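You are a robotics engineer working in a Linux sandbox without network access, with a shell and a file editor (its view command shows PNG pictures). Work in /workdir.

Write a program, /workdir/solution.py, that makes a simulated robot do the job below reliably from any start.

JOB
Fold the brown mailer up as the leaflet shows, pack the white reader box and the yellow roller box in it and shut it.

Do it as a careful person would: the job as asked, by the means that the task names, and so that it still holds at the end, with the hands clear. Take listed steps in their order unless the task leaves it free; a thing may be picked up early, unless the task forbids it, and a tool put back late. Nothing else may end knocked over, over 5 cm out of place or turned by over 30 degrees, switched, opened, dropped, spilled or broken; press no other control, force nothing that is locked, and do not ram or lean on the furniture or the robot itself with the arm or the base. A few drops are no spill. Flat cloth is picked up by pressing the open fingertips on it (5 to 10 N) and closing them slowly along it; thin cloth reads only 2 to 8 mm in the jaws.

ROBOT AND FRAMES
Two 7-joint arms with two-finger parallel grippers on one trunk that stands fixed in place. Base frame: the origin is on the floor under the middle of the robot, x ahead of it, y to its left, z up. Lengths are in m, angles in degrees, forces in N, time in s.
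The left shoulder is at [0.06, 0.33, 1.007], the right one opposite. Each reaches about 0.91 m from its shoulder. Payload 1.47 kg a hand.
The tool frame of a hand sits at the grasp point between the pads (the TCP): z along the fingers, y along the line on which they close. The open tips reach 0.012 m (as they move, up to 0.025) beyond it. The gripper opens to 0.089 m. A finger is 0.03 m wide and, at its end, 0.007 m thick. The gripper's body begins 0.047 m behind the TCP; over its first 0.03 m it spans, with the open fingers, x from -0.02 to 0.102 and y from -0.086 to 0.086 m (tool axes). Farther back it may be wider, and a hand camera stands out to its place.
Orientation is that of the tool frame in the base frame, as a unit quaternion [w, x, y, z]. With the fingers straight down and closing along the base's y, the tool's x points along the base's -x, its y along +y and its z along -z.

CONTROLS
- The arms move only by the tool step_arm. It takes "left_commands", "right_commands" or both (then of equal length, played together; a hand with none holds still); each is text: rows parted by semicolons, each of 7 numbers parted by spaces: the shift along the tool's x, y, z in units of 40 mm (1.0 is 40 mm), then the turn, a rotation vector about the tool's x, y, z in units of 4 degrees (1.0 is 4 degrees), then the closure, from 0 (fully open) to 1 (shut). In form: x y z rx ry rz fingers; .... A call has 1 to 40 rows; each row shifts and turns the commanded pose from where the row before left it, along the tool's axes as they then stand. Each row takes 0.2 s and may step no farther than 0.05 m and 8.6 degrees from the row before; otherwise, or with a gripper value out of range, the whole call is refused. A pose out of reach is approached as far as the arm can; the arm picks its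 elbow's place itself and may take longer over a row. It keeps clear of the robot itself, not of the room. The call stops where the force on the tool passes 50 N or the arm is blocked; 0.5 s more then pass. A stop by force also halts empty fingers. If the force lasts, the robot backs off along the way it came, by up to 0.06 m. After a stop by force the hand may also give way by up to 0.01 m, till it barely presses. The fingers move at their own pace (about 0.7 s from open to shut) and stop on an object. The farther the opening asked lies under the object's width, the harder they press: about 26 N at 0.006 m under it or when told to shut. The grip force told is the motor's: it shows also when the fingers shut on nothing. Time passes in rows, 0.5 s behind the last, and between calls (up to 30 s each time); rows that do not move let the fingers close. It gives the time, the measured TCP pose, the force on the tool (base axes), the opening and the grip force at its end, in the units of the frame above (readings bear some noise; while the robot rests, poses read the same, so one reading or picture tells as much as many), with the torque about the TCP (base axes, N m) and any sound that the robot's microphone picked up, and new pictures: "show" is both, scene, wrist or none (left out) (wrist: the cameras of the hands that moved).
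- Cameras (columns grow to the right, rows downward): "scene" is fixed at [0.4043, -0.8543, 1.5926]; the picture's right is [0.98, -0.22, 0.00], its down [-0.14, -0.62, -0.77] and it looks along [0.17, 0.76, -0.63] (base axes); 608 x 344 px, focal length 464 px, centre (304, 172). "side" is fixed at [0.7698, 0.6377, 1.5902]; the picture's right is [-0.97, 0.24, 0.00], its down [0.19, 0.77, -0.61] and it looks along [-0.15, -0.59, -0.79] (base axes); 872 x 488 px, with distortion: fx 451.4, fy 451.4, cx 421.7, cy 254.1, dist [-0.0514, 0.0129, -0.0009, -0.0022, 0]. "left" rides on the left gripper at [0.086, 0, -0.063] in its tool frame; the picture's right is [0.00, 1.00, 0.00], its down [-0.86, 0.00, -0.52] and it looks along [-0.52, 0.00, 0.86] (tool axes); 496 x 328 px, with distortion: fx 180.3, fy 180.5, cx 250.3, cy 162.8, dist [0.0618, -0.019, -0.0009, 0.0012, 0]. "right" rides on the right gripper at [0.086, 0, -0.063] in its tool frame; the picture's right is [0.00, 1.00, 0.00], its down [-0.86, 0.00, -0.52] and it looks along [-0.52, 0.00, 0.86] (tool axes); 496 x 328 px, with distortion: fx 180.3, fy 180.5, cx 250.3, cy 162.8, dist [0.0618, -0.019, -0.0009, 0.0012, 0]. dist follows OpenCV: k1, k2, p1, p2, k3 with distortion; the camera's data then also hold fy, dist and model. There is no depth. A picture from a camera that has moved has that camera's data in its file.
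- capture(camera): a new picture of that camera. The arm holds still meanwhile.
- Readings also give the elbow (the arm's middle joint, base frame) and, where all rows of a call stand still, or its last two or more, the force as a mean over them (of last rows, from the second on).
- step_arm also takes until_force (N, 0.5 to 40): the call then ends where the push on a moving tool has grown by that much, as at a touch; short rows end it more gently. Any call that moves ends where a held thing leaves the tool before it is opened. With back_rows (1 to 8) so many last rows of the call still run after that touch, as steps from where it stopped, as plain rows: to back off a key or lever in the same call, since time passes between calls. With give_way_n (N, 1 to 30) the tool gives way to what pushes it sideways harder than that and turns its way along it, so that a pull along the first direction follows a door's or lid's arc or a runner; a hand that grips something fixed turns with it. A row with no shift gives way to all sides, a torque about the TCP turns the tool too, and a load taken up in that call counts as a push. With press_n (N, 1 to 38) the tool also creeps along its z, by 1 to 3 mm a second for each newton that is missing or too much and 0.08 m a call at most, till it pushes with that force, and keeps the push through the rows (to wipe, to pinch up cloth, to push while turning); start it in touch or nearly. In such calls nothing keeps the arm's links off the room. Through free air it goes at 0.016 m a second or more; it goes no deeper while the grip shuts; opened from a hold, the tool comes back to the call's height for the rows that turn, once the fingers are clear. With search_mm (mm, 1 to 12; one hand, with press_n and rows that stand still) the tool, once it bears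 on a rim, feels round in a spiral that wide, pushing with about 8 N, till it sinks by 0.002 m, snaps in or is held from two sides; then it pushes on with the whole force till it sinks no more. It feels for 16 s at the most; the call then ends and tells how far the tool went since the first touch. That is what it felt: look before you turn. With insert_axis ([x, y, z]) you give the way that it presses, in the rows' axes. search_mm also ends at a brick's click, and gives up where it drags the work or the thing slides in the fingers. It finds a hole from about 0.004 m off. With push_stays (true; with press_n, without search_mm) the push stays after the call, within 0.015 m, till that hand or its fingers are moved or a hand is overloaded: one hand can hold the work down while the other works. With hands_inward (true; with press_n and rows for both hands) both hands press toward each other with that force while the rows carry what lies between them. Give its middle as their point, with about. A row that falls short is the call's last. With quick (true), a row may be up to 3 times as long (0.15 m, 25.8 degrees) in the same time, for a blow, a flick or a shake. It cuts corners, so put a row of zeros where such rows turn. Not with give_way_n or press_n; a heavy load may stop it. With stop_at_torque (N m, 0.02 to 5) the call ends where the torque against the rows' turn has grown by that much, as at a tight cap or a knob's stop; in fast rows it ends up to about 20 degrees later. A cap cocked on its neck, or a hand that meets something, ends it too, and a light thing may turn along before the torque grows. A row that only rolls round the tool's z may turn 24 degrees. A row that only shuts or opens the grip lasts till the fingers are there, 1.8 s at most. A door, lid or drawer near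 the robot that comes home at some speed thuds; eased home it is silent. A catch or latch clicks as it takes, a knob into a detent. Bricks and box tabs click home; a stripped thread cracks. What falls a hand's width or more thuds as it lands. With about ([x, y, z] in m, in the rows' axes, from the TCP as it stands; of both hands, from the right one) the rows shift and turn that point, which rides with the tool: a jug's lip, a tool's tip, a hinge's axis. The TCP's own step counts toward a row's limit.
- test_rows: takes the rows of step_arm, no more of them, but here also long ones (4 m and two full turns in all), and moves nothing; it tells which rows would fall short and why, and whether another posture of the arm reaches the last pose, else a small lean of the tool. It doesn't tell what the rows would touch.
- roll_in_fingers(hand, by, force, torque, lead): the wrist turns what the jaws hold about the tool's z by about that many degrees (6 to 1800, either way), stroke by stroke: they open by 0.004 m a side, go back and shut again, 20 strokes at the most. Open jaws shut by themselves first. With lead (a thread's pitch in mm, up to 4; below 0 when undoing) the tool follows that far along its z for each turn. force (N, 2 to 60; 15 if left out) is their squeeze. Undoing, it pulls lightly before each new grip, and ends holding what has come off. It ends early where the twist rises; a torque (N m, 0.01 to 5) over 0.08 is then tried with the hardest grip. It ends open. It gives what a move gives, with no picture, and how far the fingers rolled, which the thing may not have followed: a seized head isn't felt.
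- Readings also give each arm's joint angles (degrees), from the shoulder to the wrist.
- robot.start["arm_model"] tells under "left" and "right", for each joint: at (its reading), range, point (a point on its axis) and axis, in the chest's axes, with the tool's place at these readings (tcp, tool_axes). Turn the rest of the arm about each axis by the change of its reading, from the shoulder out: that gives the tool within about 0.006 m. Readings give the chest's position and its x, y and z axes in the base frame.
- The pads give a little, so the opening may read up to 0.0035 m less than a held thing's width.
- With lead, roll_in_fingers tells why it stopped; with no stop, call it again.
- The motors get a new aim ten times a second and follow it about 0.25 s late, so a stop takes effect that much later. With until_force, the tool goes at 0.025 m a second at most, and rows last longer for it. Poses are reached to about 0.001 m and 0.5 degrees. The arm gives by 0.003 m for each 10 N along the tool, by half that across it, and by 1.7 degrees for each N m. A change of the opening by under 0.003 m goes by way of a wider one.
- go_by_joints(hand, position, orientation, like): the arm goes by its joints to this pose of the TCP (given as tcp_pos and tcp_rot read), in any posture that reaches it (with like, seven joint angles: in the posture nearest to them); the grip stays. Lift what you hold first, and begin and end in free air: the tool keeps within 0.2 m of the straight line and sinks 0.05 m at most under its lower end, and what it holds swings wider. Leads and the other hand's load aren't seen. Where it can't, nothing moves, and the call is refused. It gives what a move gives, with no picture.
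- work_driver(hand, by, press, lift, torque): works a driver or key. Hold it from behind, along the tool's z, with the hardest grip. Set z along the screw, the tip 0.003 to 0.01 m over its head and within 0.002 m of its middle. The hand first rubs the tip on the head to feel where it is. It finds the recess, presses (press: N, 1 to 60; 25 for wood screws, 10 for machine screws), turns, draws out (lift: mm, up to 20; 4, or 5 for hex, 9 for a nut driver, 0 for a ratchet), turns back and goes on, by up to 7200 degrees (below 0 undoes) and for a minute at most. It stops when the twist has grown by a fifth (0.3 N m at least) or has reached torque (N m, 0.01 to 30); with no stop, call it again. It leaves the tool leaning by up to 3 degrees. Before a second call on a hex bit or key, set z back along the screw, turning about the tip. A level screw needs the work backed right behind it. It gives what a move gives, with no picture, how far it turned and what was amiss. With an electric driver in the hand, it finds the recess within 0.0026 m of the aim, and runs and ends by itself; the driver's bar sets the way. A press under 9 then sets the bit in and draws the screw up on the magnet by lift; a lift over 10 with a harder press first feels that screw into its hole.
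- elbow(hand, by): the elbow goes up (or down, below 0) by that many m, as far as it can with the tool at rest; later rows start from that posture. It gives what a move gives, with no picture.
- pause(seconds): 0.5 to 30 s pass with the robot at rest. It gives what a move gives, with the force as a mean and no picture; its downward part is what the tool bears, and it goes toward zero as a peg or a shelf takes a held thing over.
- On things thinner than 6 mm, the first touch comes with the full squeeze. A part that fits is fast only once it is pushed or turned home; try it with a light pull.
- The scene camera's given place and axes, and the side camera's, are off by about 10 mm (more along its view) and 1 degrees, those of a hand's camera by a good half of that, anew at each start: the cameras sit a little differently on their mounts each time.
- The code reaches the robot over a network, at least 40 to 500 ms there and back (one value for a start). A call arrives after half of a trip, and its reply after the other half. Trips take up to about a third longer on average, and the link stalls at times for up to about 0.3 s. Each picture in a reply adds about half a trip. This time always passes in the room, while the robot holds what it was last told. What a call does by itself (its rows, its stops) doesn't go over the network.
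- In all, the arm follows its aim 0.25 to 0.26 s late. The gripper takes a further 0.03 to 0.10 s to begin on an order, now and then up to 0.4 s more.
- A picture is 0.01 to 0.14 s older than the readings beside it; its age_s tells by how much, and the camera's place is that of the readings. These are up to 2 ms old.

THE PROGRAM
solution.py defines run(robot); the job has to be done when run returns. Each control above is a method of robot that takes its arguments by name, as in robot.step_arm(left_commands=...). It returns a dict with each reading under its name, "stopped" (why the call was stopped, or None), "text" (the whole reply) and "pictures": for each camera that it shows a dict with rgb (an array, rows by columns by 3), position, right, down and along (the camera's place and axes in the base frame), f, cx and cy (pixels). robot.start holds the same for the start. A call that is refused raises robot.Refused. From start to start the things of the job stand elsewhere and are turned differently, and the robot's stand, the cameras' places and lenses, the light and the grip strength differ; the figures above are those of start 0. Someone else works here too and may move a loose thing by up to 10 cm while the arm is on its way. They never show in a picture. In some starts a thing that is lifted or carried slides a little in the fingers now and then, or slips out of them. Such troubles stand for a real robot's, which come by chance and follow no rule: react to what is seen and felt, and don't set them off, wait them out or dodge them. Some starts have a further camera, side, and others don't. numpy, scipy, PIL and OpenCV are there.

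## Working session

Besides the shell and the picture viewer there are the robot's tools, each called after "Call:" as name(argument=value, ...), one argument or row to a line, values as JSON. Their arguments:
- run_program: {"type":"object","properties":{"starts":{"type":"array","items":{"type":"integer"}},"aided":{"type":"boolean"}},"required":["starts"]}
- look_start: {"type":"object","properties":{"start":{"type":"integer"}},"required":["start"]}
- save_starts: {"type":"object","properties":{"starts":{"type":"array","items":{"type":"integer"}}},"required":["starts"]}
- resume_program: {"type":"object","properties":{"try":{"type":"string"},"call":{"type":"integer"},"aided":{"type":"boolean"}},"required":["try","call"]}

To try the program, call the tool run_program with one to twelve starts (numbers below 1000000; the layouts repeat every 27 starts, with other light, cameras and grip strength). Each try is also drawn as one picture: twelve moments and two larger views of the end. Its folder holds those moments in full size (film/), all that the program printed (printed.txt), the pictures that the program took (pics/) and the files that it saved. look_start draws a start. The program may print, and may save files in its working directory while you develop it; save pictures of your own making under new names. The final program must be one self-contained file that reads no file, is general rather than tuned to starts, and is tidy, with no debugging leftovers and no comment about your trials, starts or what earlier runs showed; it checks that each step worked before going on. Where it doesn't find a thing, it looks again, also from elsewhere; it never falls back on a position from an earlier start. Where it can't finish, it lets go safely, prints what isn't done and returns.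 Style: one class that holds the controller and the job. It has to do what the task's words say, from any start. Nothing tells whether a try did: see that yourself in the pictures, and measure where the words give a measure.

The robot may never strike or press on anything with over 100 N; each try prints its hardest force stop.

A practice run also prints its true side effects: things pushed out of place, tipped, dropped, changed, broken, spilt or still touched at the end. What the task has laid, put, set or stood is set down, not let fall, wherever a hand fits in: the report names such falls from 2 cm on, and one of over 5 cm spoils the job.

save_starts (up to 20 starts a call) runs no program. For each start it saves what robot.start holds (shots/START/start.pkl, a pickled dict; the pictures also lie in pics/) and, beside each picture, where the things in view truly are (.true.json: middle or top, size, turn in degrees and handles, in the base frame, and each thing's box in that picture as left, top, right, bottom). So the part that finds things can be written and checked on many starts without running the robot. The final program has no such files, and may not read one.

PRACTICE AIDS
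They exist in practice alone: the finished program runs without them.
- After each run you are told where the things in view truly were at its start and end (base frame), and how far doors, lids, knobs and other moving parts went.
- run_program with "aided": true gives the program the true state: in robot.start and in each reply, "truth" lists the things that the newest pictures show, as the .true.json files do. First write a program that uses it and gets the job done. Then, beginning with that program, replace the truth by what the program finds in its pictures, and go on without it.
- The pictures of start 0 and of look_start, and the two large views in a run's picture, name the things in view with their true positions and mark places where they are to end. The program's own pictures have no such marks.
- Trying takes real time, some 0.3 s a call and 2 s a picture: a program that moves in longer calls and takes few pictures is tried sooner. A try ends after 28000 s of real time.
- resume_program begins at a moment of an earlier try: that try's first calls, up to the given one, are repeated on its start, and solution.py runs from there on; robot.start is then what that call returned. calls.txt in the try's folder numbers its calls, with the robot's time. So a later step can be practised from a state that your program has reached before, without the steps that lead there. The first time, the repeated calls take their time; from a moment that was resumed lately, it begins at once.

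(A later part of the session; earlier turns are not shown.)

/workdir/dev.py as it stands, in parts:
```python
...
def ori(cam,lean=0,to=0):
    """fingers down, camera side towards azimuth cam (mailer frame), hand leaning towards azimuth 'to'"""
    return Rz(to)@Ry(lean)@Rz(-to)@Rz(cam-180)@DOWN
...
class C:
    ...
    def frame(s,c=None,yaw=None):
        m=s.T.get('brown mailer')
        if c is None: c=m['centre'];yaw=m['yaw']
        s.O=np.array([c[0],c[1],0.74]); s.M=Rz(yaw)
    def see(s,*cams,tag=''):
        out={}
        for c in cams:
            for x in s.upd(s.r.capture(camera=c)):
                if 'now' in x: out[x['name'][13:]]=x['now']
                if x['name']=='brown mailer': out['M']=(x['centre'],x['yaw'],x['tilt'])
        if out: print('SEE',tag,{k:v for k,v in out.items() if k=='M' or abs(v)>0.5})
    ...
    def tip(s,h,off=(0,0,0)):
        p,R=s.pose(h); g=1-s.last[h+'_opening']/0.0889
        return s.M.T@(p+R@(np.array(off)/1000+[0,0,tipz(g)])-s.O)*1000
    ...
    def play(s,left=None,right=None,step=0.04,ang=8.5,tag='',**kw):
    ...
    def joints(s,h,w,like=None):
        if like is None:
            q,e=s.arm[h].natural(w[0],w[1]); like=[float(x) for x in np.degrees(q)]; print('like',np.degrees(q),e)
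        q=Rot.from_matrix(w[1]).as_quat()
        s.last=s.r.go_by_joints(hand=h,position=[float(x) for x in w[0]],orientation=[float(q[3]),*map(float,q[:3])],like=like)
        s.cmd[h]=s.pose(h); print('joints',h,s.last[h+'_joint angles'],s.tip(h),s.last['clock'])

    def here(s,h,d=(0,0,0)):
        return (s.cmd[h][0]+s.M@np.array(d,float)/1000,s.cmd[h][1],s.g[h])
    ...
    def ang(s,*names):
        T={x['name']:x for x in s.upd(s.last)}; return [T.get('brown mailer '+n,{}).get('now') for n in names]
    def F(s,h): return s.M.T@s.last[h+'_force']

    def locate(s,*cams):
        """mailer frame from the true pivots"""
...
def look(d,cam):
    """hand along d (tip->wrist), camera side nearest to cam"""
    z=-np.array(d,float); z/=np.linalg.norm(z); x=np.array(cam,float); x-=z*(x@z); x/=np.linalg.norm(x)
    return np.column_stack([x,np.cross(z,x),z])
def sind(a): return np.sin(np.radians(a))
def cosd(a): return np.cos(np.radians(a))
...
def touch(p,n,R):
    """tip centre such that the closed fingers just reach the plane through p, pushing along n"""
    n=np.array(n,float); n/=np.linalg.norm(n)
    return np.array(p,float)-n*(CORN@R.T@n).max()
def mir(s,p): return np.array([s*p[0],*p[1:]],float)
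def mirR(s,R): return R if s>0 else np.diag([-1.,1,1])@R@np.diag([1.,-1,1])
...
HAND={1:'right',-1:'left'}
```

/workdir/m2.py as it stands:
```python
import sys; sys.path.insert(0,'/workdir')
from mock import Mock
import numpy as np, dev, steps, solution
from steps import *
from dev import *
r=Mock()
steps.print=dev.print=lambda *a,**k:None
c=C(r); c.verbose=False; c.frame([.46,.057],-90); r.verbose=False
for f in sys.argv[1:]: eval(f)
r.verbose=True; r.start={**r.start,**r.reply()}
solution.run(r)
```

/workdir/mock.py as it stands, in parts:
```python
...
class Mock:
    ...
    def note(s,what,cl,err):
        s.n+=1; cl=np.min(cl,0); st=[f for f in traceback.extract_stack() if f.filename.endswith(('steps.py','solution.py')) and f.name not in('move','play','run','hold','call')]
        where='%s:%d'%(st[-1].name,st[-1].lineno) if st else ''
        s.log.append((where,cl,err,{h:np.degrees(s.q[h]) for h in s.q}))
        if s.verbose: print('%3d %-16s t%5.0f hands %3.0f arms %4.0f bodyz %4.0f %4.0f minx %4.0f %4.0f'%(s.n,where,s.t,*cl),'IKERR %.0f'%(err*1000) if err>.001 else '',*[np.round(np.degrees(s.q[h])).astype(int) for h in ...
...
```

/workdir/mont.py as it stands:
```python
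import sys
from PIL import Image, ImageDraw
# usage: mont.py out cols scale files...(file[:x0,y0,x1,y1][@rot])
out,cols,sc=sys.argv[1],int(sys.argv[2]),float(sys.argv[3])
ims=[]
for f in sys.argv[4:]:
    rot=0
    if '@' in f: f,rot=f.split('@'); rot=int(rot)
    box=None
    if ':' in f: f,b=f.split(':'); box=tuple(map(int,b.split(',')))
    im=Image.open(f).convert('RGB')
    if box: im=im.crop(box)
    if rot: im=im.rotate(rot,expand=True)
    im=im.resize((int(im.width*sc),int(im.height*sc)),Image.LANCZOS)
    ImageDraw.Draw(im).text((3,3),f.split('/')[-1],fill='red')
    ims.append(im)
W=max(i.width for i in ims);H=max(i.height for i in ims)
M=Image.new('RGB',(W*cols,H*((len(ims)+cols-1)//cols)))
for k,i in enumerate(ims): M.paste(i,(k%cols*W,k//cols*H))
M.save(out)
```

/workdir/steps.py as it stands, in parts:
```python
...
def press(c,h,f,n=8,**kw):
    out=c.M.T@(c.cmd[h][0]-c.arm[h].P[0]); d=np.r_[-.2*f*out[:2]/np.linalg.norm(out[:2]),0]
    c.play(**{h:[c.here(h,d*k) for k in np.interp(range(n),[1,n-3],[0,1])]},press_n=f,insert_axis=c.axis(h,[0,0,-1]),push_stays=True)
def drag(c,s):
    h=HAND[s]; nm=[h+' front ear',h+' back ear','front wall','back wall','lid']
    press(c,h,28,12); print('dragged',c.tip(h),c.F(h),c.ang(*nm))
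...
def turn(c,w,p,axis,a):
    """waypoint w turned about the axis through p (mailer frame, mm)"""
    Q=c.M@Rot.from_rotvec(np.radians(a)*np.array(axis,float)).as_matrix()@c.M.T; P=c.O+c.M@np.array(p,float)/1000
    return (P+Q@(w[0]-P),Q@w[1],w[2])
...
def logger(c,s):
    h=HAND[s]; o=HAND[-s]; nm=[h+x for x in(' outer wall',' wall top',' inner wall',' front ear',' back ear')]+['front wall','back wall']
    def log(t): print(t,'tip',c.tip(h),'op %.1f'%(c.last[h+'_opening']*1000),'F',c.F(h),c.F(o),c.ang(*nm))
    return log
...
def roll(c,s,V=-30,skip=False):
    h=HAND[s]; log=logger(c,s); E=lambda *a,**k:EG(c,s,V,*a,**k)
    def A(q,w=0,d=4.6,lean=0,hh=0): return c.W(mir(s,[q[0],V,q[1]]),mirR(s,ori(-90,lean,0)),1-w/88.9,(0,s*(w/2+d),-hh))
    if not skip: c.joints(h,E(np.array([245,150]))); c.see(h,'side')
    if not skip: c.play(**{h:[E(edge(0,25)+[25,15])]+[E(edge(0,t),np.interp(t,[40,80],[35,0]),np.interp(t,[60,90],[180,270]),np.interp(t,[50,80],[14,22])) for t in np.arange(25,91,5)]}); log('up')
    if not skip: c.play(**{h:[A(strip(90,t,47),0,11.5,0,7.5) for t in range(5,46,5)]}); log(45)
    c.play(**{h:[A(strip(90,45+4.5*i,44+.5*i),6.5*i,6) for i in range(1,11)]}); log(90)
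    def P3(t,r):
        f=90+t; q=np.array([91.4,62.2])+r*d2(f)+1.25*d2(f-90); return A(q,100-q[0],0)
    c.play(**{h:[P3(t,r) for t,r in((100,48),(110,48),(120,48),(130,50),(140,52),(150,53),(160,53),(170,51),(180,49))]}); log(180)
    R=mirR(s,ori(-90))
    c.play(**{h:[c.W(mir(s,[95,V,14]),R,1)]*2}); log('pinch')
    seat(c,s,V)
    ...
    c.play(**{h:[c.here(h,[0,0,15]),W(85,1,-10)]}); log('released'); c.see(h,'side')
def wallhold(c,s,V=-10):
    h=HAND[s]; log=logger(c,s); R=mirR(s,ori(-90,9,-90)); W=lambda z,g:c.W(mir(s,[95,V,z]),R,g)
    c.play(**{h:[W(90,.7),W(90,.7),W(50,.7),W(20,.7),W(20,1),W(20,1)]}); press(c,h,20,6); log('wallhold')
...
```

```bash
cd /workdir
python - <<'E'
s=open('steps.py').read()
a=s.index("    c.play(**{h:[P3(t,r) for t,r in((100,48)"); b=s.index("def wallhold")
s=s[:a]+'''    R=mirR(s,ori(-90)); P=lambda w,z:c.W(mir(s,[100.5-w/2,V,z]),R,1-w/88.9)
    c.play(**{h:[P3(t,r) for t,r in((100,48),(110,48),(120,48),(130,50),(140,50))]+[P(42,20),P(38,11)]}); log(140)
    c.play(**{h:[P(31,10),P(26,11),P(21,13),P(17,15),P(13,17),P(10,19)]}); log('in')
    seat(c,s,V)
def seat(c,s,V=-30):
    h=HAND[s]; log=logger(c,s); R=mirR(s,ori(-90)); W=lambda z,g,v=V:c.W(mir(s,[95,v,z]),R,g)
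    c.play(**{h:[W(20,1),W(20,1)]}); log('pinch')
    press(c,h,34,10); log('dragged')
'''+s[b:]
s+='''
def WH(c,s,z,g,V=-22): return c.W(mir(s,[95,V-(z-42)*.3,z]),mirR(s,ori(-90,18,-90)),g)
def wallhold(c,s):
    h=HAND[s]; W=lambda z,g:WH(c,s,z,g)
    c.play(**{h:[W(90,.7),W(90,.7),W(42,.7),W(42,1),W(42,1)]}); press(c,h,18,6); print('wallhold',c.tip(h),c.F(h))
def wallfree(c,s):
    h=HAND[s]; W=lambda z,g:WH(c,s,z,g)
    c.play(**{h:[W(42,1),W(42,.7),W(42,.7),W(100,.7),c.W(mir(s,[190,-50,150]),mirR(s,ori(-90,18,-90)),.7)]})
def lidlog(c,t): print(t,'R',c.tip('right'),'%.0f'%(c.last['right_opening']*1000),c.F('right'),'L',c.F('left'),c.ang('lid','tuck flap','right lid wing','left lid wing'))
def lidpt(th,u,l,n=0): return np.array([u,56.5-l*sind(th)-n*cosd(th),62+l*cosd(th)-n*sind(th)])
def tuck(c,th=4,A=112,s=1):
    h=HAND[s]; R0=look([1,0,0],[0,0,1]); H=lidpt(th,0,109.7)
    T=lambda a,u,g:turn(c,c.W(mir(s,H+[u,0,28]),mirR(s,R0),g),H,[1,0,0],th+a)
    c.joints(h,T(0,190,.5)); c.see(h)
    c.play(**{h:[T(0,110,.5),T(0,66,.5),T(0,66,1),T(0,66,1)]}); lidlog(c,'tuck pinch')
    c.play(**{h:[T(a,66,1) for a in np.linspace(0,A,15)[1:]]}); lidlog(c,'tuck over')
    c.play(**{h:[T(a,66,1) for a in np.linspace(A,60,8)[1:]]+[T(60,66,.7),T(60,66,.7),T(60,160,.7),T(20,200,1)]}); lidlog(c,'tuck free')
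def wing(c,s,th=4,A=152,jump=False):
    h=HAND[s]; RR=lambda e:look([cosd(np.interp(e,[0,60,150],[20,5,-35])),sind(np.interp(e,[0,60,150],[20,5,-35])),.4],[0,0,1])
    def P(e,r=None):
        r=r or np.interp(e,[0,60,120],[42,40,38]); t=th+np.interp(e,[0,30,90,150],[0,7,0,-7])
        p=lidpt(t,86.6+r*cosd(e),56,r*sind(e)); n=lidpt(t,-sind(e),0,cosd(e))-lidpt(t,0,0)
        return touch(p-1.3*n,n,RR(e))
    W=lambda p,e:c.W(mir(s,p),mirR(s,RR(e)),1)
    if jump: c.joints(h,W(P(0)+[70,15,40],0))
    c.play(**{h:[W(P(0)+[70,15,40],0),W(P(0)+[30,15,0],0),W(P(0)+[0,12,0],0)]+[W(P(e),e) for e in range(0,46,15)]}); lidlog(c,'wing45')
    c.play(**{h:[W(P(e),e) for e in (60,75,90,105,120,135,A)]}); lidlog(c,'wingover')
    c.play(**{h:[W(P(e),e) for e in (135,120,100,80,60)]+[W(P(60)+[60,-20,20],60)]}); lidlog(c,'wingfree')
def funnel(c,s=-1,lean=28,V=-3,U=85):
    h=HAND[s]; R=mirR(s,ori(0,lean,0))
    W=lambda du,z:c.W(mir(s,[U+du,V,z]),R,1,(-15,0,0))
    z=63.5+(99.5-U)*np.tan(np.radians(lean))
    c.play(**{h:[W(70,z+30),W(40,z+5),W(0,z+3)]}); press(c,h,15,6); print('funnel',c.tip(h,(-15,0,0)),c.F(h))
def shut(c,th0=4):
    h='right'
    def V(th,l,uF,w,az=40,lean=22,gap=0):
        R=ori(az,lean,0); p=lidpt(th,0,l,-1.3-gap); p[0]=uF-(R@[0,w,0])[0]
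        return c.W(p,R,1-w/88.9,(-15,-w/2,0))
    up=lambda w,d:(w[0]+c.M@np.array(d)/1000,w[1],w[2])
    w=V(th0,78,125,85,gap=10)
    c.joints(h,up(w,[40,0,90])); c.play(right=[up(w,[40,0,90]),up(w,[10,0,40]),w]); lidlog(c,'V0'); c.see(h)
    c.play(right=[V(10,76,110,70),V(18,72,97,58),V(26,66,88,52),V(34,60,84,50),V(40,57,84,50)]); lidlog(c,'V40')
    c.play(right=[V(t,56,84,48) for t in (44,48,51,54)]); lidlog(c,'V54'); c.see(h,'side','left')
    def B(th,l,u,w,az,R):
        return c.W(lidpt(th,u,l,-1.3),R,1-w/88.9,(-15,-w/2,0))
    def Q(th,l,psi,r,u=45):
        b=lidpt(th,u,l,-1.3); f=lidpt(th,u,109.7+r*cosd(psi)+1.3*sind(psi),r*sind(psi)-1.3*cosd(psi)); d=f-b; w=np.linalg.norm(d)
        return c.W(b,ori(0,np.degrees(np.arctan2(-d[2],-d[1])),-90),1-w/88.9,(0,-w/2,0))
    c.play(right=[B(54,60,55,70,40,ori(40,18,10)),B(54,66,55,88,35,ori(35,14,60)),B(54,68,50,88,18,ori(18,15,90)),B(54,68,35,88,0,ori(0,15,90))]); lidlog(c,'round')
    c.play(right=[Q(54,68,p,r) for p,r in((55,44),(70,42),(85,40),(100,38),(115,36))]); lidlog(c,'tuck115')
    c.play(right=[Q(t,68,p,r) for t,p,r in((57,115,35),(60,115,34),(63,113,32),(66,110,30),(69,106,28))]); lidlog(c,'tuckin'); c.see(h,'side')
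    c.play(left=[c.here('left',[-5,0,12]),c.here('left',[-60,0,80])])
    E=lambda th,l,ln:c.W(lidpt(th,30,l,-1.3),ori(0,ln,90),.35,(0,-28.9-(4.6 if ln>0 else 0),0))
    c.play(right=[E(70,72,-8),E(74,76,5),E(80,80,14),E(86,84,18),E(90,86,18),E(93,86,18)]); lidlog(c,'down')
    c.play(right=[E(90,86,18),E(85,86,18),E(75,86,18),c.here(h,[30,0,110])]); lidlog(c,'free'); c.see(h,'side','scene')
'''
open('steps.py','w').write(s)
E
cat > solution.py <<'E'
import sys; sys.path.insert(0,'/workdir')
from steps import *
def run(robot):
    c=C(robot); c.verbose=False; c.frame([.460,.057],-90.9); c.g['left']=1; c.g['right']=1
    R=mirR(-1,ori(-90)); W=lambda z,g:c.W([-95,-30,z],R,g)
    c.play(left=[W(85,.7),W(85,.7),W(20,.7)]); seat(c,-1)
    c.play(left=[W(c.tip('left')[2]+1,1),W(15,.7),W(15,.7),W(85,.7)]); wallhold(c,-1)
    c.play(right=[c.here('right',[0,0,6]),c.here('right',[0,0,6])[:2]+(.7,),c.here('right',[0,0,6])[:2]+(.7,),WH(c,1,100,.7),c.W([190,-50,150],ori(-90,18,-90),.7)])
    c.locate('side'); th=c.T.get('brown mailer lid',{}).get('now',4)
    tuck(c,th); wing(c,1,th)
    c.joints('right',c.W([150,-50,150],ori(-90,18,-90),1)); wallhold(c,1); wallfree(c,-1); wing(c,-1,th,jump=True)
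    funnel(c); wallfree(c,1); c.locate('side'); shut(c,c.T.get('brown mailer lid',{}).get('now',4))
E
python m2.py "c.joints('left',c.W([-95,-10,70],mirR(-1,ori(-90)),1))" "c.joints('right',c.W([95,-10,20],ori(-90,9,-90),1))" 2>&1 | tail -50
```

```text
  3                  t   10 hands  40 arms   97 bodyz   90   84 minx  322  318  [  26    9    0  141    0   30 -155]
  4 seat:134         t   11 hands  51 arms  102 bodyz   89   84 minx  322  318  [  26    9    0  141    0   30 -155]
  5 press:80         t   14 hands  51 arms  102 bodyz   89   84 minx  316  318  [  26    8    0  142    0   30 -155]
  6                  t   16 hands  40 arms   97 bodyz   85   84 minx  322  318  [  26   -1    0  139    0   42 -155]
  7 wallhold:177     t   18 hands  40 arms   96 bodyz   89   84 minx  251  318  [  24    1    0  152  -35   12 -124]
  8 press:80         t   20 hands  50 arms  102 bodyz   89   84 minx  273  318  [  24    1    0  153  -36   12 -123]
  9                  t   23 hands  76 arms  101 bodyz   89   90 minx  273  233  [  34  -20    0  151  -18   35 -132]
 10 tuck:186         t   27 hands  99 arms  267 bodyz   89   89 minx  273  439  [ -9  52   0 103 -97 -93  21]
 11 tuck:187         t   29 hands  99 arms  153 bodyz   89   89 minx  273  433  [  6  51   0 104 -84 -87  21]
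 12 tuck:188         t   33 hands  99 arms  150 bodyz   89   45 minx  273  369  [  6  55   0 108 -83 -88 -99]
 13 tuck:189         t   37 hands  99 arms  149 bodyz   89   52 minx  273  369  [-10  51   0 106 -99 -94  -1]
 14 wing:198         t   40 hands  99 arms  212 bodyz   89   97 minx  273  436 IKERR 4 [  -1   51    1   99 -108  -75   31]
 15 wing:199         t   43 hands  99 arms  140 bodyz   89   98 minx  273  290  [ 20  32   1 146 -34 -66   1]
 16 wing:200         t   46 hands  99 arms  169 bodyz   89   97 minx  273  337  [  -7   42    0  112 -110  -75   25]
 17                  t   50 hands  99 arms  155 bodyz   89  197 minx  273  240  [  39  -15    0  146  -20   36 -126]
 18 wallhold:177     t   52 hands  75 arms  103 bodyz   89   89 minx  273  257  [  40   11    0  138  -35   21 -108]
 19 press:80         t   54 hands  86 arms  103 bodyz   89   89 minx  273  285  [  40   10    0  139  -35   20 -108]
 20 wallfree:180     t   57 hands  76 arms  103 bodyz   89   89 minx  221  285  [  16  -31   -1  160   -9   33 -159]
 21 wing:197         t   61 hands  99 arms  292 bodyz  142   89 minx  464  285  [ -17   38    0   90   49  103 -140]
 22 wing:198         t   63 hands  99 arms  213 bodyz   97   89 minx  366  285  [ -10   25    0  120   61   83 -147]
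 23 wing:199         t   66 hands  99 arms  140 bodyz   98   89 minx  228  285  [   9    3    0  151  121   52 -156]
 24 wing:200         t   68 hands  99 arms  169 bodyz   97   89 minx  248  285  [ -19   19    0  126   58   86 -148]
 25 funnel:205       t   74 hands  99 arms  165 bodyz   70   89 minx  348  285 IKERR 143 [ -72  116  100  135  -88   91 -175]
 26 press:80         t   76 hands  99 arms  165 bodyz   76   89 minx  380  285 IKERR 121 [ -73  116  100  136  -88   91 -175]
 27 wallfree:180     t   79 hands  99 arms  162 bodyz   76   89 minx  380  233  [  34  -20    0  151  -18   35 -132]
 28 shut:213         t   83 hands  99 arms  275 bodyz   76  207 minx  380  359  [ 20  -1   0 121  26  54  57]
 29 shut:213         t   85 hands  99 arms  237 bodyz   76  160 minx  380  361  [ 26   9   0 124  31  40  54]
 30 shut:214         t   87 hands  99 arms  208 bodyz   76  138 minx  380  340  [ 31  10   0 128  34  35  55]
 31 shut:215         t   88 hands  99 arms  210 bodyz   76  128 minx  380  332  [ 32  10   0 130  36  33  54]
 32 shut:221         t   91 hands  89 arms  135 bodyz   76  142 minx  380  351  [ 39  20   0 107  11  65 124]
 33 shut:222         t   93 hands  84 arms  131 bodyz   76  149 minx  380  293  [ 45   9   0 128 -20  34 152]
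 34 shut:223         t   95 hands  84 arms  130 bodyz   76  129 minx  380  281  [ 46  10   0 131 -28  29 160]
 35 shut:224         t   97 hands  99 arms  140 bodyz   80  129 minx  372  281 IKERR 122 [ -70  118  120  133  -81  108 -175]
 36 shut:226         t   99 hands  99 arms  147 bodyz   93  116 minx  372  298  [ 41  25   0 107  13  63 124]
 37 shut:227         t  101 hands  99 arms  147 bodyz   93  128 minx  372  344  [ 38  13   0 104  12  77 125]
```

```bash
cd /workdir && python - <<'E'
s=open('steps.py').read()
s=s.replace("[20,5,-35]","[20,5,-20]")
s=s.replace("    c.play(**{h:[W(70,z+30),W(40,z+5),W(0,z+3)]})","    c.joints(h,W(110,z+70)); c.play(**{h:[W(70,z+30),W(40,z+5),W(0,z+3)]})")
s=s.replace("+[W(P(60)+[60,-20,20],60)]","+[W(P(60)+[60,-20,20],60),W(P(60)+[110,-20,50],60)]")
open('steps.py','w').write(s)
E
python m2.py "c.joints('left',c.W([-95,-10,70],mirR(-1,ori(-90)),1))" "c.joints('right',c.W([95,-10,20],ori(-90,9,-90),1))" 2>&1 | tail -19; tail -2 runs/040_start25/calls.txt
```

```text
 20 wallfree:180     t   57 hands  76 arms  103 bodyz   89   89 minx  221  285  [  16  -31   -1  160   -9   33 -159]
 21 wing:197         t   61 hands  99 arms  292 bodyz  142   89 minx  464  285  [ -17   38    0   90   49  103 -140]
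 22 wing:198         t   63 hands  99 arms  213 bodyz   97   89 minx  366  285  [ -10   25    0  120   61   83 -147]
 23 wing:199         t   65 hands  99 arms  159 bodyz   98   89 minx  266  285  [   2    9    0  143   99   61 -150]
 24 wing:200         t   68 hands  99 arms  171 bodyz   98   89 minx  280  285  [ -25   18    0  121   53   92 -146]
 25 funnel:205       t   72 hands  99 arms  270 bodyz  158   89 minx  295  285  [ -5  -4   0 137  34  56  62]
 26 funnel:205       t   74 hands  99 arms  165 bodyz   91   89 minx  298  285  [ 13   5   0 139  46  39  64]
 27 press:80         t   76 hands  99 arms  165 bodyz   91   89 minx  299  285  [ 13   4   0 140  47  39  64]
 28 wallfree:180     t   79 hands  99 arms  162 bodyz   91   89 minx  299  233  [  34  -20    0  151  -18   35 -132]
 29 shut:213         t   83 hands  99 arms  275 bodyz   91  207 minx  299  359  [ 20  -1   0 121  26  54  57]
 30 shut:213         t   85 hands  99 arms  237 bodyz   91  160 minx  299  361  [ 26   9   0 124  31  40  54]
 31 shut:214         t   86 hands  99 arms  208 bodyz   91  138 minx  299  340  [ 31  10   0 128  34  35  55]
 32 shut:215         t   88 hands  99 arms  210 bodyz   91  128 minx  299  332  [ 32  10   0 130  36  33  54]
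 33 shut:221         t   91 hands  89 arms  135 bodyz   91  142 minx  299  351  [ 39  20   0 107  11  65 124]
 34 shut:222         t   93 hands  84 arms  131 bodyz   91  149 minx  299  293  [ 45   9   0 128 -20  34 152]
 35 shut:223         t   95 hands  84 arms  130 bodyz   91  129 minx  299  281  [ 46  10   0 131 -28  29 160]
 36 shut:224         t   96 hands  99 arms  140 bodyz  125  129 minx  294  281  [  2  -7   0 138  35  54  69]
 37 shut:226         t   99 hands  99 arms  147 bodyz  171  116 minx  294  298  [ 41  25   0 107  13  63 124]
 38 shut:227         t  101 hands  99 arms  147 bodyz  171  128 minx  294  344  [ 38  13   0 104  12  77 125]
145 292.5 s capture
146 293.0 s capture
```

Call:
resume_program(
  try="040_start25",
  call=146,
  aided=true,
)

```text
start 25: the program ran to its end; ended at 400 s after 48 calls; force stops 0; side effects: none; picture: runs/041_start25/film.png
truly, at the start (base frame, m): brown mailer middle [0.459, 0.057, 0.741], turned -91.0 degrees; white reader box middle [0.629, -0.264, 0.749], turned 149.0 degrees; brown mailer inside top [0.463, 0.057, 0.743], turned -91.0 degrees; yellow roller box middle [0.692, 0.27, 0.749], turned 108.0 degrees; brown mailer left inner wall middle [0.461, 0.253, 0.741], turned to 0.0 degrees (shut 90.0, open 0.0); brown mailer left wall top middle [0.461, 0.22, 0.741], turned to 0.0 degrees (shut 90.0, open 0.0); brown mailer left outer wall middle [0.461, 0.186, 0.741], turned to -0.0 degrees (shut 90.0, open 0.0); brown mailer left front ear middle [0.375, 0.178, 0.741], turned to -0.0 degrees (shut 90.0, open 0.0); red keypad box middle [0.508, 0.344, 0.749], turned -99.0 degrees; brown mailer left back ear middle [0.546, 0.176, 0.741], turned to 0.0 degrees (shut 90.0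, open 0.0); spare printer module middle [0.607, 0.294, 0.756], turned -68.0 degrees; brown mailer front wall middle [0.373, 0.058, 0.741], turned to 0.0 degrees (shut 90.0, open 0.0); brown mailer right inner wall middle [0.458, -0.139, 0.741], turned to 0.0 degrees (shut 90.0, open 0.0); brown mailer right wall top middle [0.458, -0.106, 0.741], turned to 0.0 degrees (shut 90.0, open 0.0); brown mailer left lid wing middle [0.633, 0.165, 0.741], turned to 0.0 degrees (shut 90.0, open 0.0); brown mailer back wall middle [0.547, 0.056, 0.741], turned to -0.0 degrees (shut 90.0, open 0.0)
truly, at the end (base frame, m): brown mailer middle [0.445, 0.068, 0.741], turned -94.0 degrees; white reader box middle [0.629, -0.264, 0.749], turned 149.0 degrees; yellow roller box middle [0.692, 0.27, 0.749], turned 108.0 degrees; brown mailer left wall top middle [0.452, 0.163, 0.803], turned to 81.1 degrees (shut 90.0, open 0.0); brown mailer left outer wall middle [0.452, 0.166, 0.772], turned to 89.6 degrees (shut 90.0, open 0.0); brown mailer left lid wing middle [0.452, 0.155, 0.778], turned to 89.0 degrees (shut 90.0, open 0.0); brown mailer left inner wall middle [0.451, 0.159, 0.774], turned to 98.2 degrees (shut 90.0, open 0.0); brown mailer right wall top middle [0.438, -0.027, 0.803], turned to 90.1 degrees (shut 90.0, open 0.0); brown mailer left front ear middle [0.417, 0.165, 0.773], turned to 89.5 degrees (shut 90.0, open 0.0); brown mailer lid middle [0.445, 0.068, 0.8], turned to 91.2 degrees (shut 90.0, open 0.0); brown mailer right lid wing middle [0.439, -0.019, 0.778], turned to 89.0 degrees (shut 90.0, open 0.0); brown mailer right inner wall middle [0.439, -0.023, 0.773], turned to 89.2 degrees (shut 90.0, open 0.0); brown mailer right outer wall middle [0.438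, -0.031, 0.772], turned to 89.5 degrees (shut 90.0, open 0.0); brown mailer front wall middle [0.386, 0.072, 0.772], turned to 84.2 degrees (shut 90.0, open 0.0); brown mailer tuck flap middle [0.391, 0.071, 0.771], turned to 88.3 degrees (shut 90.0, open 0.0); red keypad box middle [0.508, 0.344, 0.749], turned -99.0 degrees
truly, parts that move: brown mailer left inner wall turns from 90 (shut) to 0 (open) degrees: 0 at the start, 0 to 109.7 on the way, 98.2 at the end; brown mailer left wall top turns from 90 (shut) to 0 (open) degrees: 0 at the start, 0 to 87.5 on the way, 81.1 at the end; brown mailer left outer wall turns from 90 (shut) to 0 (open) degrees: -0 at the start, -0 to 90.4 on the way, 89.6 at the end; brown mailer left front ear turns from 90 (shut) to 0 (open) degrees: -0 at the start, -0 to 93.9 on the way, 89.5 at the end; brown mailer left back ear turns from 90 (shut) to 0 (open) degrees: 0 at the start, 0 to 93.3 on the way, 89.6 at the end; brown mailer front wall turns from 90 (shut) to 0 (open) degrees: 0 at the start, 0 to 88.4 on the way, 84.2 at the end; brown mailer right inner wall turns from 90 (shut) to 0 (open) degrees: 0 at the start, 0 to 101.2 on the way, 89.2 at the end; brown mailer right wall top turns from 90 (shut) to 0 (open) degrees: 0 at the start, 0 to 91.9 on the way, 90.1 at the end
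2 0 {'left wall top': 81.1, 'left outer wall': 89.6, 'left lid wing': 81.0, 'left inner wall': 98.2, 'left front ear': 89.5, 'left back ear': 89.5, 'lid': 3.0, 'front wall': 87.7, 'back wall': 89.4, 'right lid wing': 79.4, 'right wall top': 90.2, 'tuck flap': 51.7, 'right outer wall': 89.5} t 371.1
like [ 19.9   0.1   0.  120.2  25.5  54.2  57. ] 3.437141346355888e-08
joints right [18.2, 0.3, 1.8, 120.1, 25.4, 54.2, 57.3] [145.7  41.1 204.6] 376.4
V0 R [110.1  40.4 127.4] 85 [-0.   0.8  0.1] L [-0.3 -0.5 14.5] [3.0, 51.7, 79.4, 81.0]
SEE  {'M': ([0.464, 0.058, 0.741], -91.0, 0), 'left wall top': 81.1, 'right lid wing': 79.4, 'left outer wall': 89.8, 'left inner wall': 98.2, 'left lid wing': 81.0, 'left front ear': 89.5, 'left back ear': 89.5, 'right wall top': 90.2, 'right outer wall': 89.5, 'lid': 3.0, 'tuck flap': 51.7, 'front wall': 87.7, 'back wall': 89.4}
V40 R [ 79.4  12.9 101. ] 50 [1.3 1.3 4.3] L [-2.7 -1.4 15.3] [32.9, 51.0, 95.9, 91.5]
V54 R [79.2  4.9 90.6] 48 [0.3 0.8 5.6] L [-2.1 -0.1 14.3] [46.3, 51.0, 98.7, 92.0]
SEE  {'M': ([0.464, 0.058, 0.741], -91.0, 0), 'left lid wing': 92.0, 'left wall top': 81.1, 'right lid wing': 98.7, 'right wall top': 90.1, 'left outer wall': 90.0, 'left inner wall': 98.2, 'left front ear': 89.6, 'left back ear': 89.6, 'right outer wall': 89.5, 'lid': 47.1, 'tuck flap': 51.0, 'back wall': 91.3, 'front wall': 87.7}
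round R [ 50.8 -40.  116.7] 88 [1.9 0.4 2.3] L [-2.4 -0.8 15.5] [48.7, 50.9, 88.0, 90.3]
tuck115 R [ 45.  -21.4  98.9] 45 [ 1.2 -2.9  2.6] L [-3.5  0.3 15.3] [52.5, 116.1, 88.1, 89.9]
tuckin R [ 44.1 -28.5  84.8] 47 [ 0.4 -2.1  5.2] L [-3.  -0.3 15.3] [62.1, 109.9, 88.3, 89.9]
SEE  {'M': ([0.462, 0.058, 0.741], -92.0, 0), 'left wall top': 81.1, 'left lid wing': 89.8, 'tuck flap': 109.9, 'left outer wall': 90.4, 'left inner wall': 98.2, 'left front ear': 90.0, 'lid': 62.3, 'right lid wing': 88.3, 'right wall top': 90.1, 'front wall': 87.7, 'right front ear': 89.5, 'right inner wall': 89.2, 'right outer wall': 89.5}
down R [ 30.1 -60.8  71.7] 58 [-0.2  1.2  2.7] L [-0.8 -0.3  0.2] [91.1, 88.3, 89.0, 89.0]
free R [ 60.9 -62.1 180.2] 58 [-0.   0.3 -0.5] L [-0.2 -0.6  0.4] [91.2, 88.3, 89.0, 89.0]
SEE  {'M': ([0.445, 0.068, 0.741], -94.0, 0), 'left wall top': 81.1, 'left outer wall': 89.6, 'left lid wing': 89.0, 'left inner wall': 98.2, 'right wall top': 90.1, 'left front ear': 89.5, 'lid': 91.2, 'right lid wing': 89.0, 'right inner wall': 89.2, 'right outer wall': 89.5, 'front wall': 84.2, 'tuck flap': 88.3}
```

```bash
cd /workdir; grep -v '^like\|^joints' runs/041_start25/printed.txt | cut -c1-200 | head -24
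```

```text
pinch tip [-95.7 -29.4  19.9] op 9.3 F [-0.7  0.5 -0.1] [ 4.6 -1.  19.9] [90.0, 70.5, 109.7, 89.6, 89.6, 87.9, 89.5]
dragged tip [-95.7 -29.2  18.1] op 9.3 F [-2.  -5.3 33. ] [ 4.5 -0.1 20.7] [90.0, 78.0, 102.3, 89.6, 89.6, 87.9, 89.5]
   !! heard: click, click
wallhold [-95.5 -22.4  42. ] [-3.1 -3.2 20.9]
LOC [0.461, 0.058, 0.741] -90.8 0 {'left wall top': 80.7, 'left front ear': 89.8, 'left inner wall': 99.7, 'left outer wall': 90.3, 'left back ear': 89.8, 'front wall': 87.8, 'back wall': 89.5, 'lid':
SEE  {'M': ([0.461, 0.058, 0.741], -91.0, 0), 'left wall top': 80.8, 'left front ear': 89.7, 'left inner wall': 99.6, 'left outer wall': 90.2, 'left back ear': 89.7, 'front wall': 87.8, 'right lid win
tuck pinch R [ 65.7  46.8 200.7] 3 [-2.2  2.6  1.2] L [-1.5 -2.7 17.3] [11.1, -2.0, -1.0, 0.4]
   !! right hand out of reach, approached as far as the arm can: row 14 (row 14: joint 2, 7 at its end (1 is at the shoulder); short by 0.006 m and 8.0 degrees)
tuck over R [ 64.2  21.1 164.4] 3 [-1.7 -0.4  0.3] L [-3.1 -1.5 16.9] [10.7, 100.8, -1.0, 0.4]
tuck free R [199.2  35.2 201.5] 0 [-0.2 -0.1  0.1] L [-1.9 -0.9 16. ] [6.2, 52.0, -1.0, 0.4]
wing45 R [120.8  23.6 112.8] 0 [3.  1.4 0.9] L [-2.9 -2.  17.6] [13.8, None, 39.5, 0.4]
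wingover R [ 55.9  33.  119. ] 0 [ 0.7 -1.5 -0.6] L [-2.6 -1.3 17.5] [0.3, 51.9, 154.9, 0.4]
wingfree R [222.1  -1.9 163.3] 0 [-0.4  0.3 -0.1] L [-1.8 -2.8 19.6] [3.2, 51.9, 79.5, 0.4]
wallhold [ 96.2 -21.3  41.4] [ 3.1 -0.4 15.1]
wing45 R [ 95.5 -21.2  41.3] 10 [ 5.4 -1.9 17.1] L [-1.6  2.1  0.6] [13.6, None, 79.5, 36.9]
wingover R [ 95.2 -21.   41.3] 10 [ 4.5 -0.1 17. ] L [-1.1 -1.2 -0.6] [-1.7, 51.8, 79.5, 152.0]
wingfree R [ 94.8 -21.   41.3] 10 [ 3.  -1.5 19.1] L [-1.2  0.3  0.5] [3.0, 51.8, 79.5, 81.0]
funnel [-87.   -1.2  69.8] [-1.2  0.2 14.1]
LOC [0.464, 0.058, 0.741] -91.2 0 {'left wall top': 81.1, 'left outer wall': 89.6, 'left lid wing': 81.0, 'left inner wall': 98.2, 'left front ear': 89.5, 'left back ear': 89.5, 'lid': 3.0, 'front wal
V0 R [110.1  40.4 127.4] 85 [-0.   0.8  0.1] L [-0.3 -0.5 14.5] [3.0, 51.7, 79.4, 81.0]
SEE  {'M': ([0.464, 0.058, 0.741], -91.0, 0), 'left wall top': 81.1, 'right lid wing': 79.4, 'left outer wall': 89.8, 'left inner wall': 98.2, 'left lid wing': 81.0, 'left front ear': 89.5, 'left back
V40 R [ 79.4  12.9 101. ] 50 [1.3 1.3 4.3] L [-2.7 -1.4 15.3] [32.9, 51.0, 95.9, 91.5]
V54 R [79.2  4.9 90.6] 48 [0.3 0.8 5.6] L [-2.1 -0.1 14.3] [46.3, 51.0, 98.7, 92.0]
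SEE  {'M': ([0.464, 0.058, 0.741], -91.0, 0), 'left lid wing': 92.0, 'left wall top': 81.1, 'right lid wing': 98.7, 'right wall top': 90.1, 'left outer wall': 90.0, 'left inner wall': 98.2, 'left fron
```

```bash
cd /workdir
cp steps.py steps_041.py; python mont.py v/a.png 3 1.3 $(ls runs/041_start25/pics/*right.png | tail -4) $(ls runs/041_start25/pics/*side.png | tail -1):250,100,650,400 $(ls runs/041_start25/pics/*scene.png | tail -1):100,50,500,344
```

```text
(no output)
```

View /workdir/v/a.png

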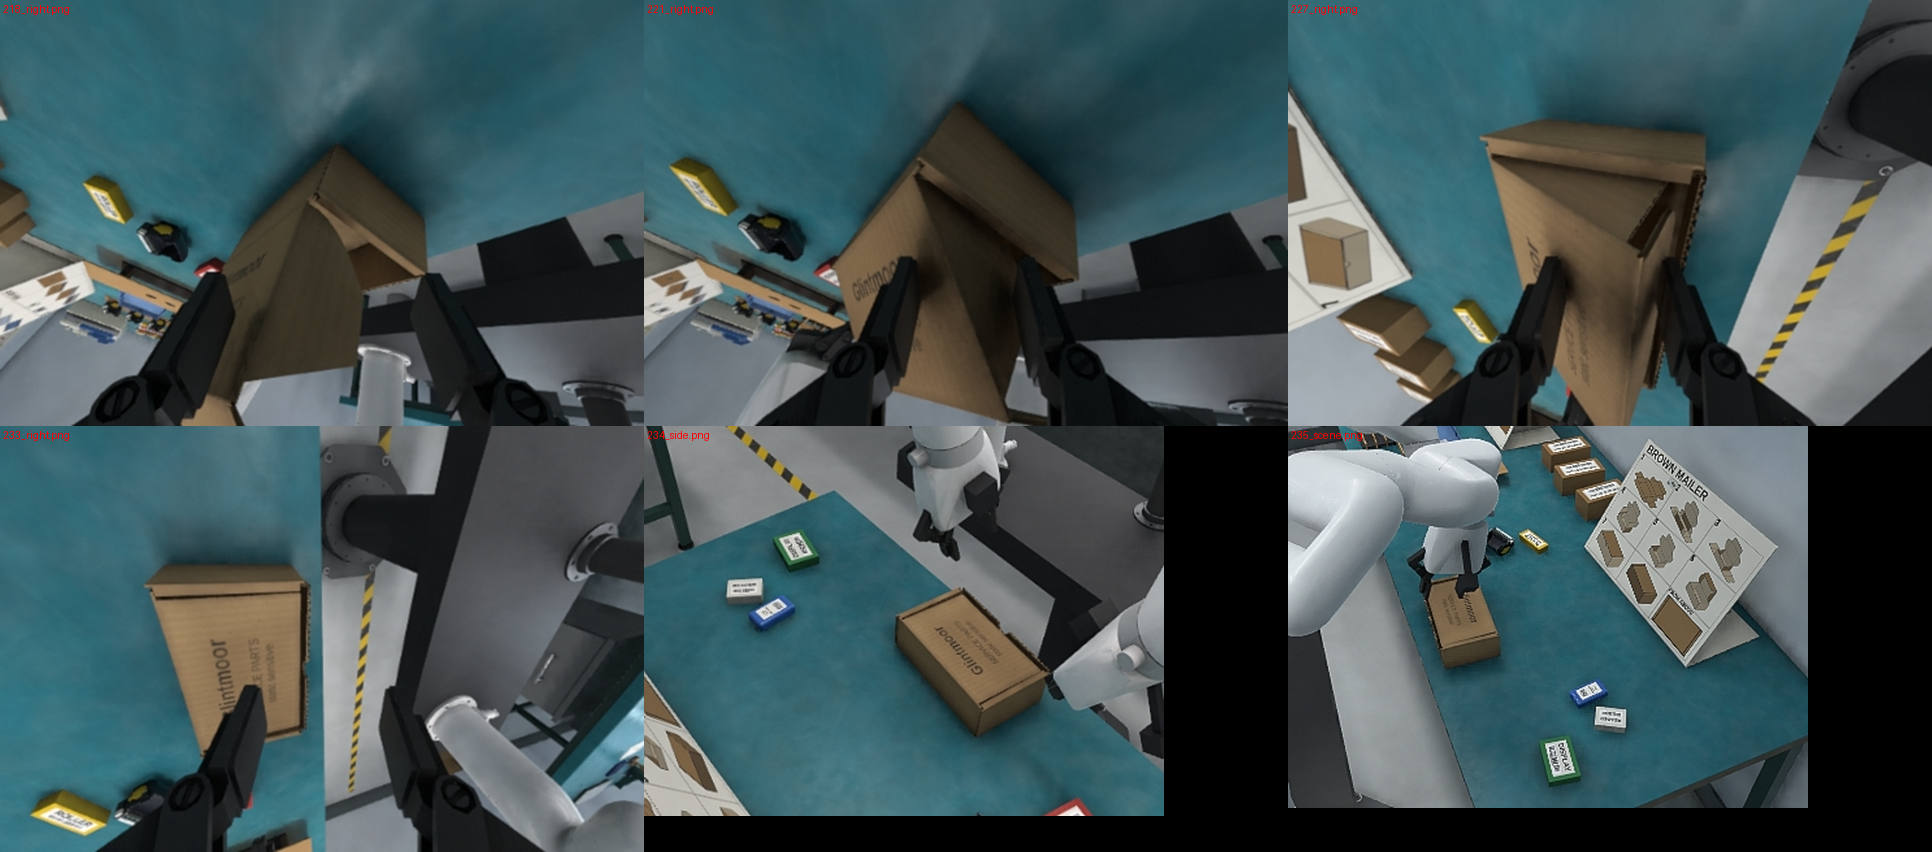

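```bash
cd /workdir; cat layouts.py util.py kin.py; python layouts.py
```

```text
import json,glob,numpy as np,cv2
EDGE={**{s:.30 for s in (5,6,8,13,15,20,21,22,23,24)},**{s:.345 for s in (1,3,4,7,9,10,12,14,16,18,25)},**{s:.395 for s in (0,2,11,17,19)},26:.44}
half=[(0,-116.7),(122,-114),(147,-99),(147,-59.5),(159,-57.5),(224.5,-51),(227,-41),(227,41),(224.5,51),(159,57.5),(147,59.5),(147,99),(122,114),(95,117),(86.6,121),(110,131),(128,149),(138,167),(138,203),(86.6,221),(82,227),(82,259),(75,275),(60,281),(0,281)]
OUT=np.array(half+[(-u,v) for u,v in half[::-1]])/1000
def things(s):
    T={}
    for f in glob.glob(f'/workdir/shots/{s}/pics/*.true.json'):
        for t in json.load(open(f))['things']: T[t['name']]=t
    return T
def R2(a): a=np.radians(a); return np.array([[np.cos(a),-np.sin(a)],[np.sin(a),np.cos(a)]])
if __name__=='__main__':
    tiles=[]
    for s in range(27):
        T=things(s); im=np.full((230,330,3),255,np.uint8)
        px=lambda P:np.int32(np.c_[165-(P[:,1]-.03)*330,225-(P[:,0]-.18)*310])
        m=T['brown mailer']; e=EDGE[s]
        cv2.fillPoly(im,[px(np.array([[e,-1],[e,1],[2,1],[2,-1]]))],(230,230,190))
        cv2.line(im,*map(tuple,px(np.array([[e+.43,-1],[e+.43,1]]))),(0,0,0))
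        cv2.fillPoly(im,[px(OUT@R2(m['yaw']).T+m['centre'][:2])],(90,150,200))
        for n,t in T.items():
            if 'size' in t and 'mailer' not in n:
                b=np.array([[1,1],[1,-1],[-1,-1],[-1,1]])*np.array(t['size'][:2])/2
                col=(0,220,255) if 'yellow' in n else (255,255,255) if 'white' in n else (90,90,90)
                cv2.fillPoly(im,[px(b@R2(t['yaw']).T+t['centre'][:2])],col); cv2.polylines(im,[px(b@R2(t['yaw']).T+t['centre'][:2])],1,(0,0,0))
        cv2.putText(im,'%d (%.2f,%.2f) %d'%(s,*m['centre'][:2],m['yaw']),(3,14),0,.5,(0,0,255)); im[:,-1]=0; im[-1]=0
        tiles.append(im)
    tiles+=[tiles[0]*0]
    cv2.imwrite('v/a.png',np.vstack([np.hstack(tiles[i:i+4]) for i in range(0,28,4)]))
import json,numpy as np,cv2
from PIL import Image
def load(f):
    p=json.load(open(f.replace('.png','.json')))
    for k in('position','right','down','along'):p[k]=np.array(p[k])
    p['rgb']=np.array(Image.open(f).convert('RGB'));return p
def proj(p,X):
    X=np.asarray(X,float);d=X-p['position'];z=d@p['along'];x=d@p['right']/z;y=d@p['down']/z
    k1,k2,p1,p2,k3=p.get('dist',[0]*5);r=x*x+y*y;k=1+k1*r+k2*r*r+k3*r**3
    xd=x*k+2*p1*x*y+p2*(r+2*x*x);yd=y*k+p1*(r+2*y*y)+2*p2*x*y
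    return np.stack([p['f']*xd+p['cx'],p.get('fy',p['f'])*yd+p['cy']],-1)
def rect(p,c,yaw,ur,vr,z,res=0.0005):
    a=np.radians(yaw);U=np.array([np.cos(a),np.sin(a),0]);V=np.array([-np.sin(a),np.cos(a),0])
    u,v=np.meshgrid(np.arange(ur[0],ur[1],res),np.arange(vr[1],vr[0],-res))
    X=np.array([c[0],c[1],z])+u[...,None]*U+v[...,None]*V
    m=proj(p,X).astype(np.float32)
    return cv2.remap(p['rgb'],m[...,0],m[...,1],cv2.INTER_CUBIC)
import numpy as np
from scipy.spatial.transform import Rotation as Rot
def axrot(a,t):
    K=np.array([[0,-a[2],a[1]],[a[2],0,-a[0]],[-a[1],a[0],0]])
    return np.eye(3)+np.sin(t)*K+(1-np.cos(t))*K@K
class Arm:
    def __init__(s,m,chest):
        s.at=np.radians(m['at']); s.rng=np.radians(m['range']); s.P=np.array(m['point'])+chest
        s.A=np.array(m['axis']); s.A/=np.linalg.norm(s.A,axis=1)[:,None]
        s.tcp=np.array(m['tcp'])+chest; s.R=Rot.from_matrix(np.array(m['tool_axes']).T).as_matrix()
    def fk(s,q):
        R=np.eye(3);t=np.zeros(3);P=[];A=[]
        for i in range(7):
            P.append(R@s.P[i]+t);A.append(R@s.A[i])
            Ri=axrot(s.A[i],q[i]-s.at[i]); t=t+R@(s.P[i]-Ri@s.P[i]); R=R@Ri
        return R@s.tcp+t,R@s.R,np.array(P),np.array(A)
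    def ik(s,p,R,q,pref=None,it=60):
        q=np.array(q,float)
        for k in range(it):
            p0,R0,P,A=s.fk(q)
            e=np.r_[p-p0,0.2*Rot.from_matrix(R@R0.T).as_rotvec()]
            J=np.vstack([np.cross(A,p0-P).T,0.2*A.T])
            Ji=J.T@np.linalg.inv(J@J.T+1e-4*np.eye(6))
            dq=Ji@e
            if pref is not None and k<it-12:
                g=np.zeros(7); g[2]=pref-q[2]; dq+=0.5*(np.eye(7)-Ji@J)@g
            m=np.abs(dq).max()
            q=np.clip(q+dq*min(1,0.4/max(m,1e-9)),s.rng[:,0],s.rng[:,1])
            if m<1e-4: break
        return q,np.linalg.norm(e)
    def natural(s,p,R,pref=0):
        sg=np.sign(s.A[0][2]); d=p-s.P[0]; a=np.arctan2(d[1],d[0]); best=None
        for j7 in (0,-2,2):
            q,e=s.ik(p,R,[sg*a,0.5,0,1.4,0,0.9,j7],pref)
            c=e*1000+abs(q[4])*.2+abs(q[6])*.05
            if best is None or c<best[0]: best=(c,q,e)
        return best[1],best[2]
```

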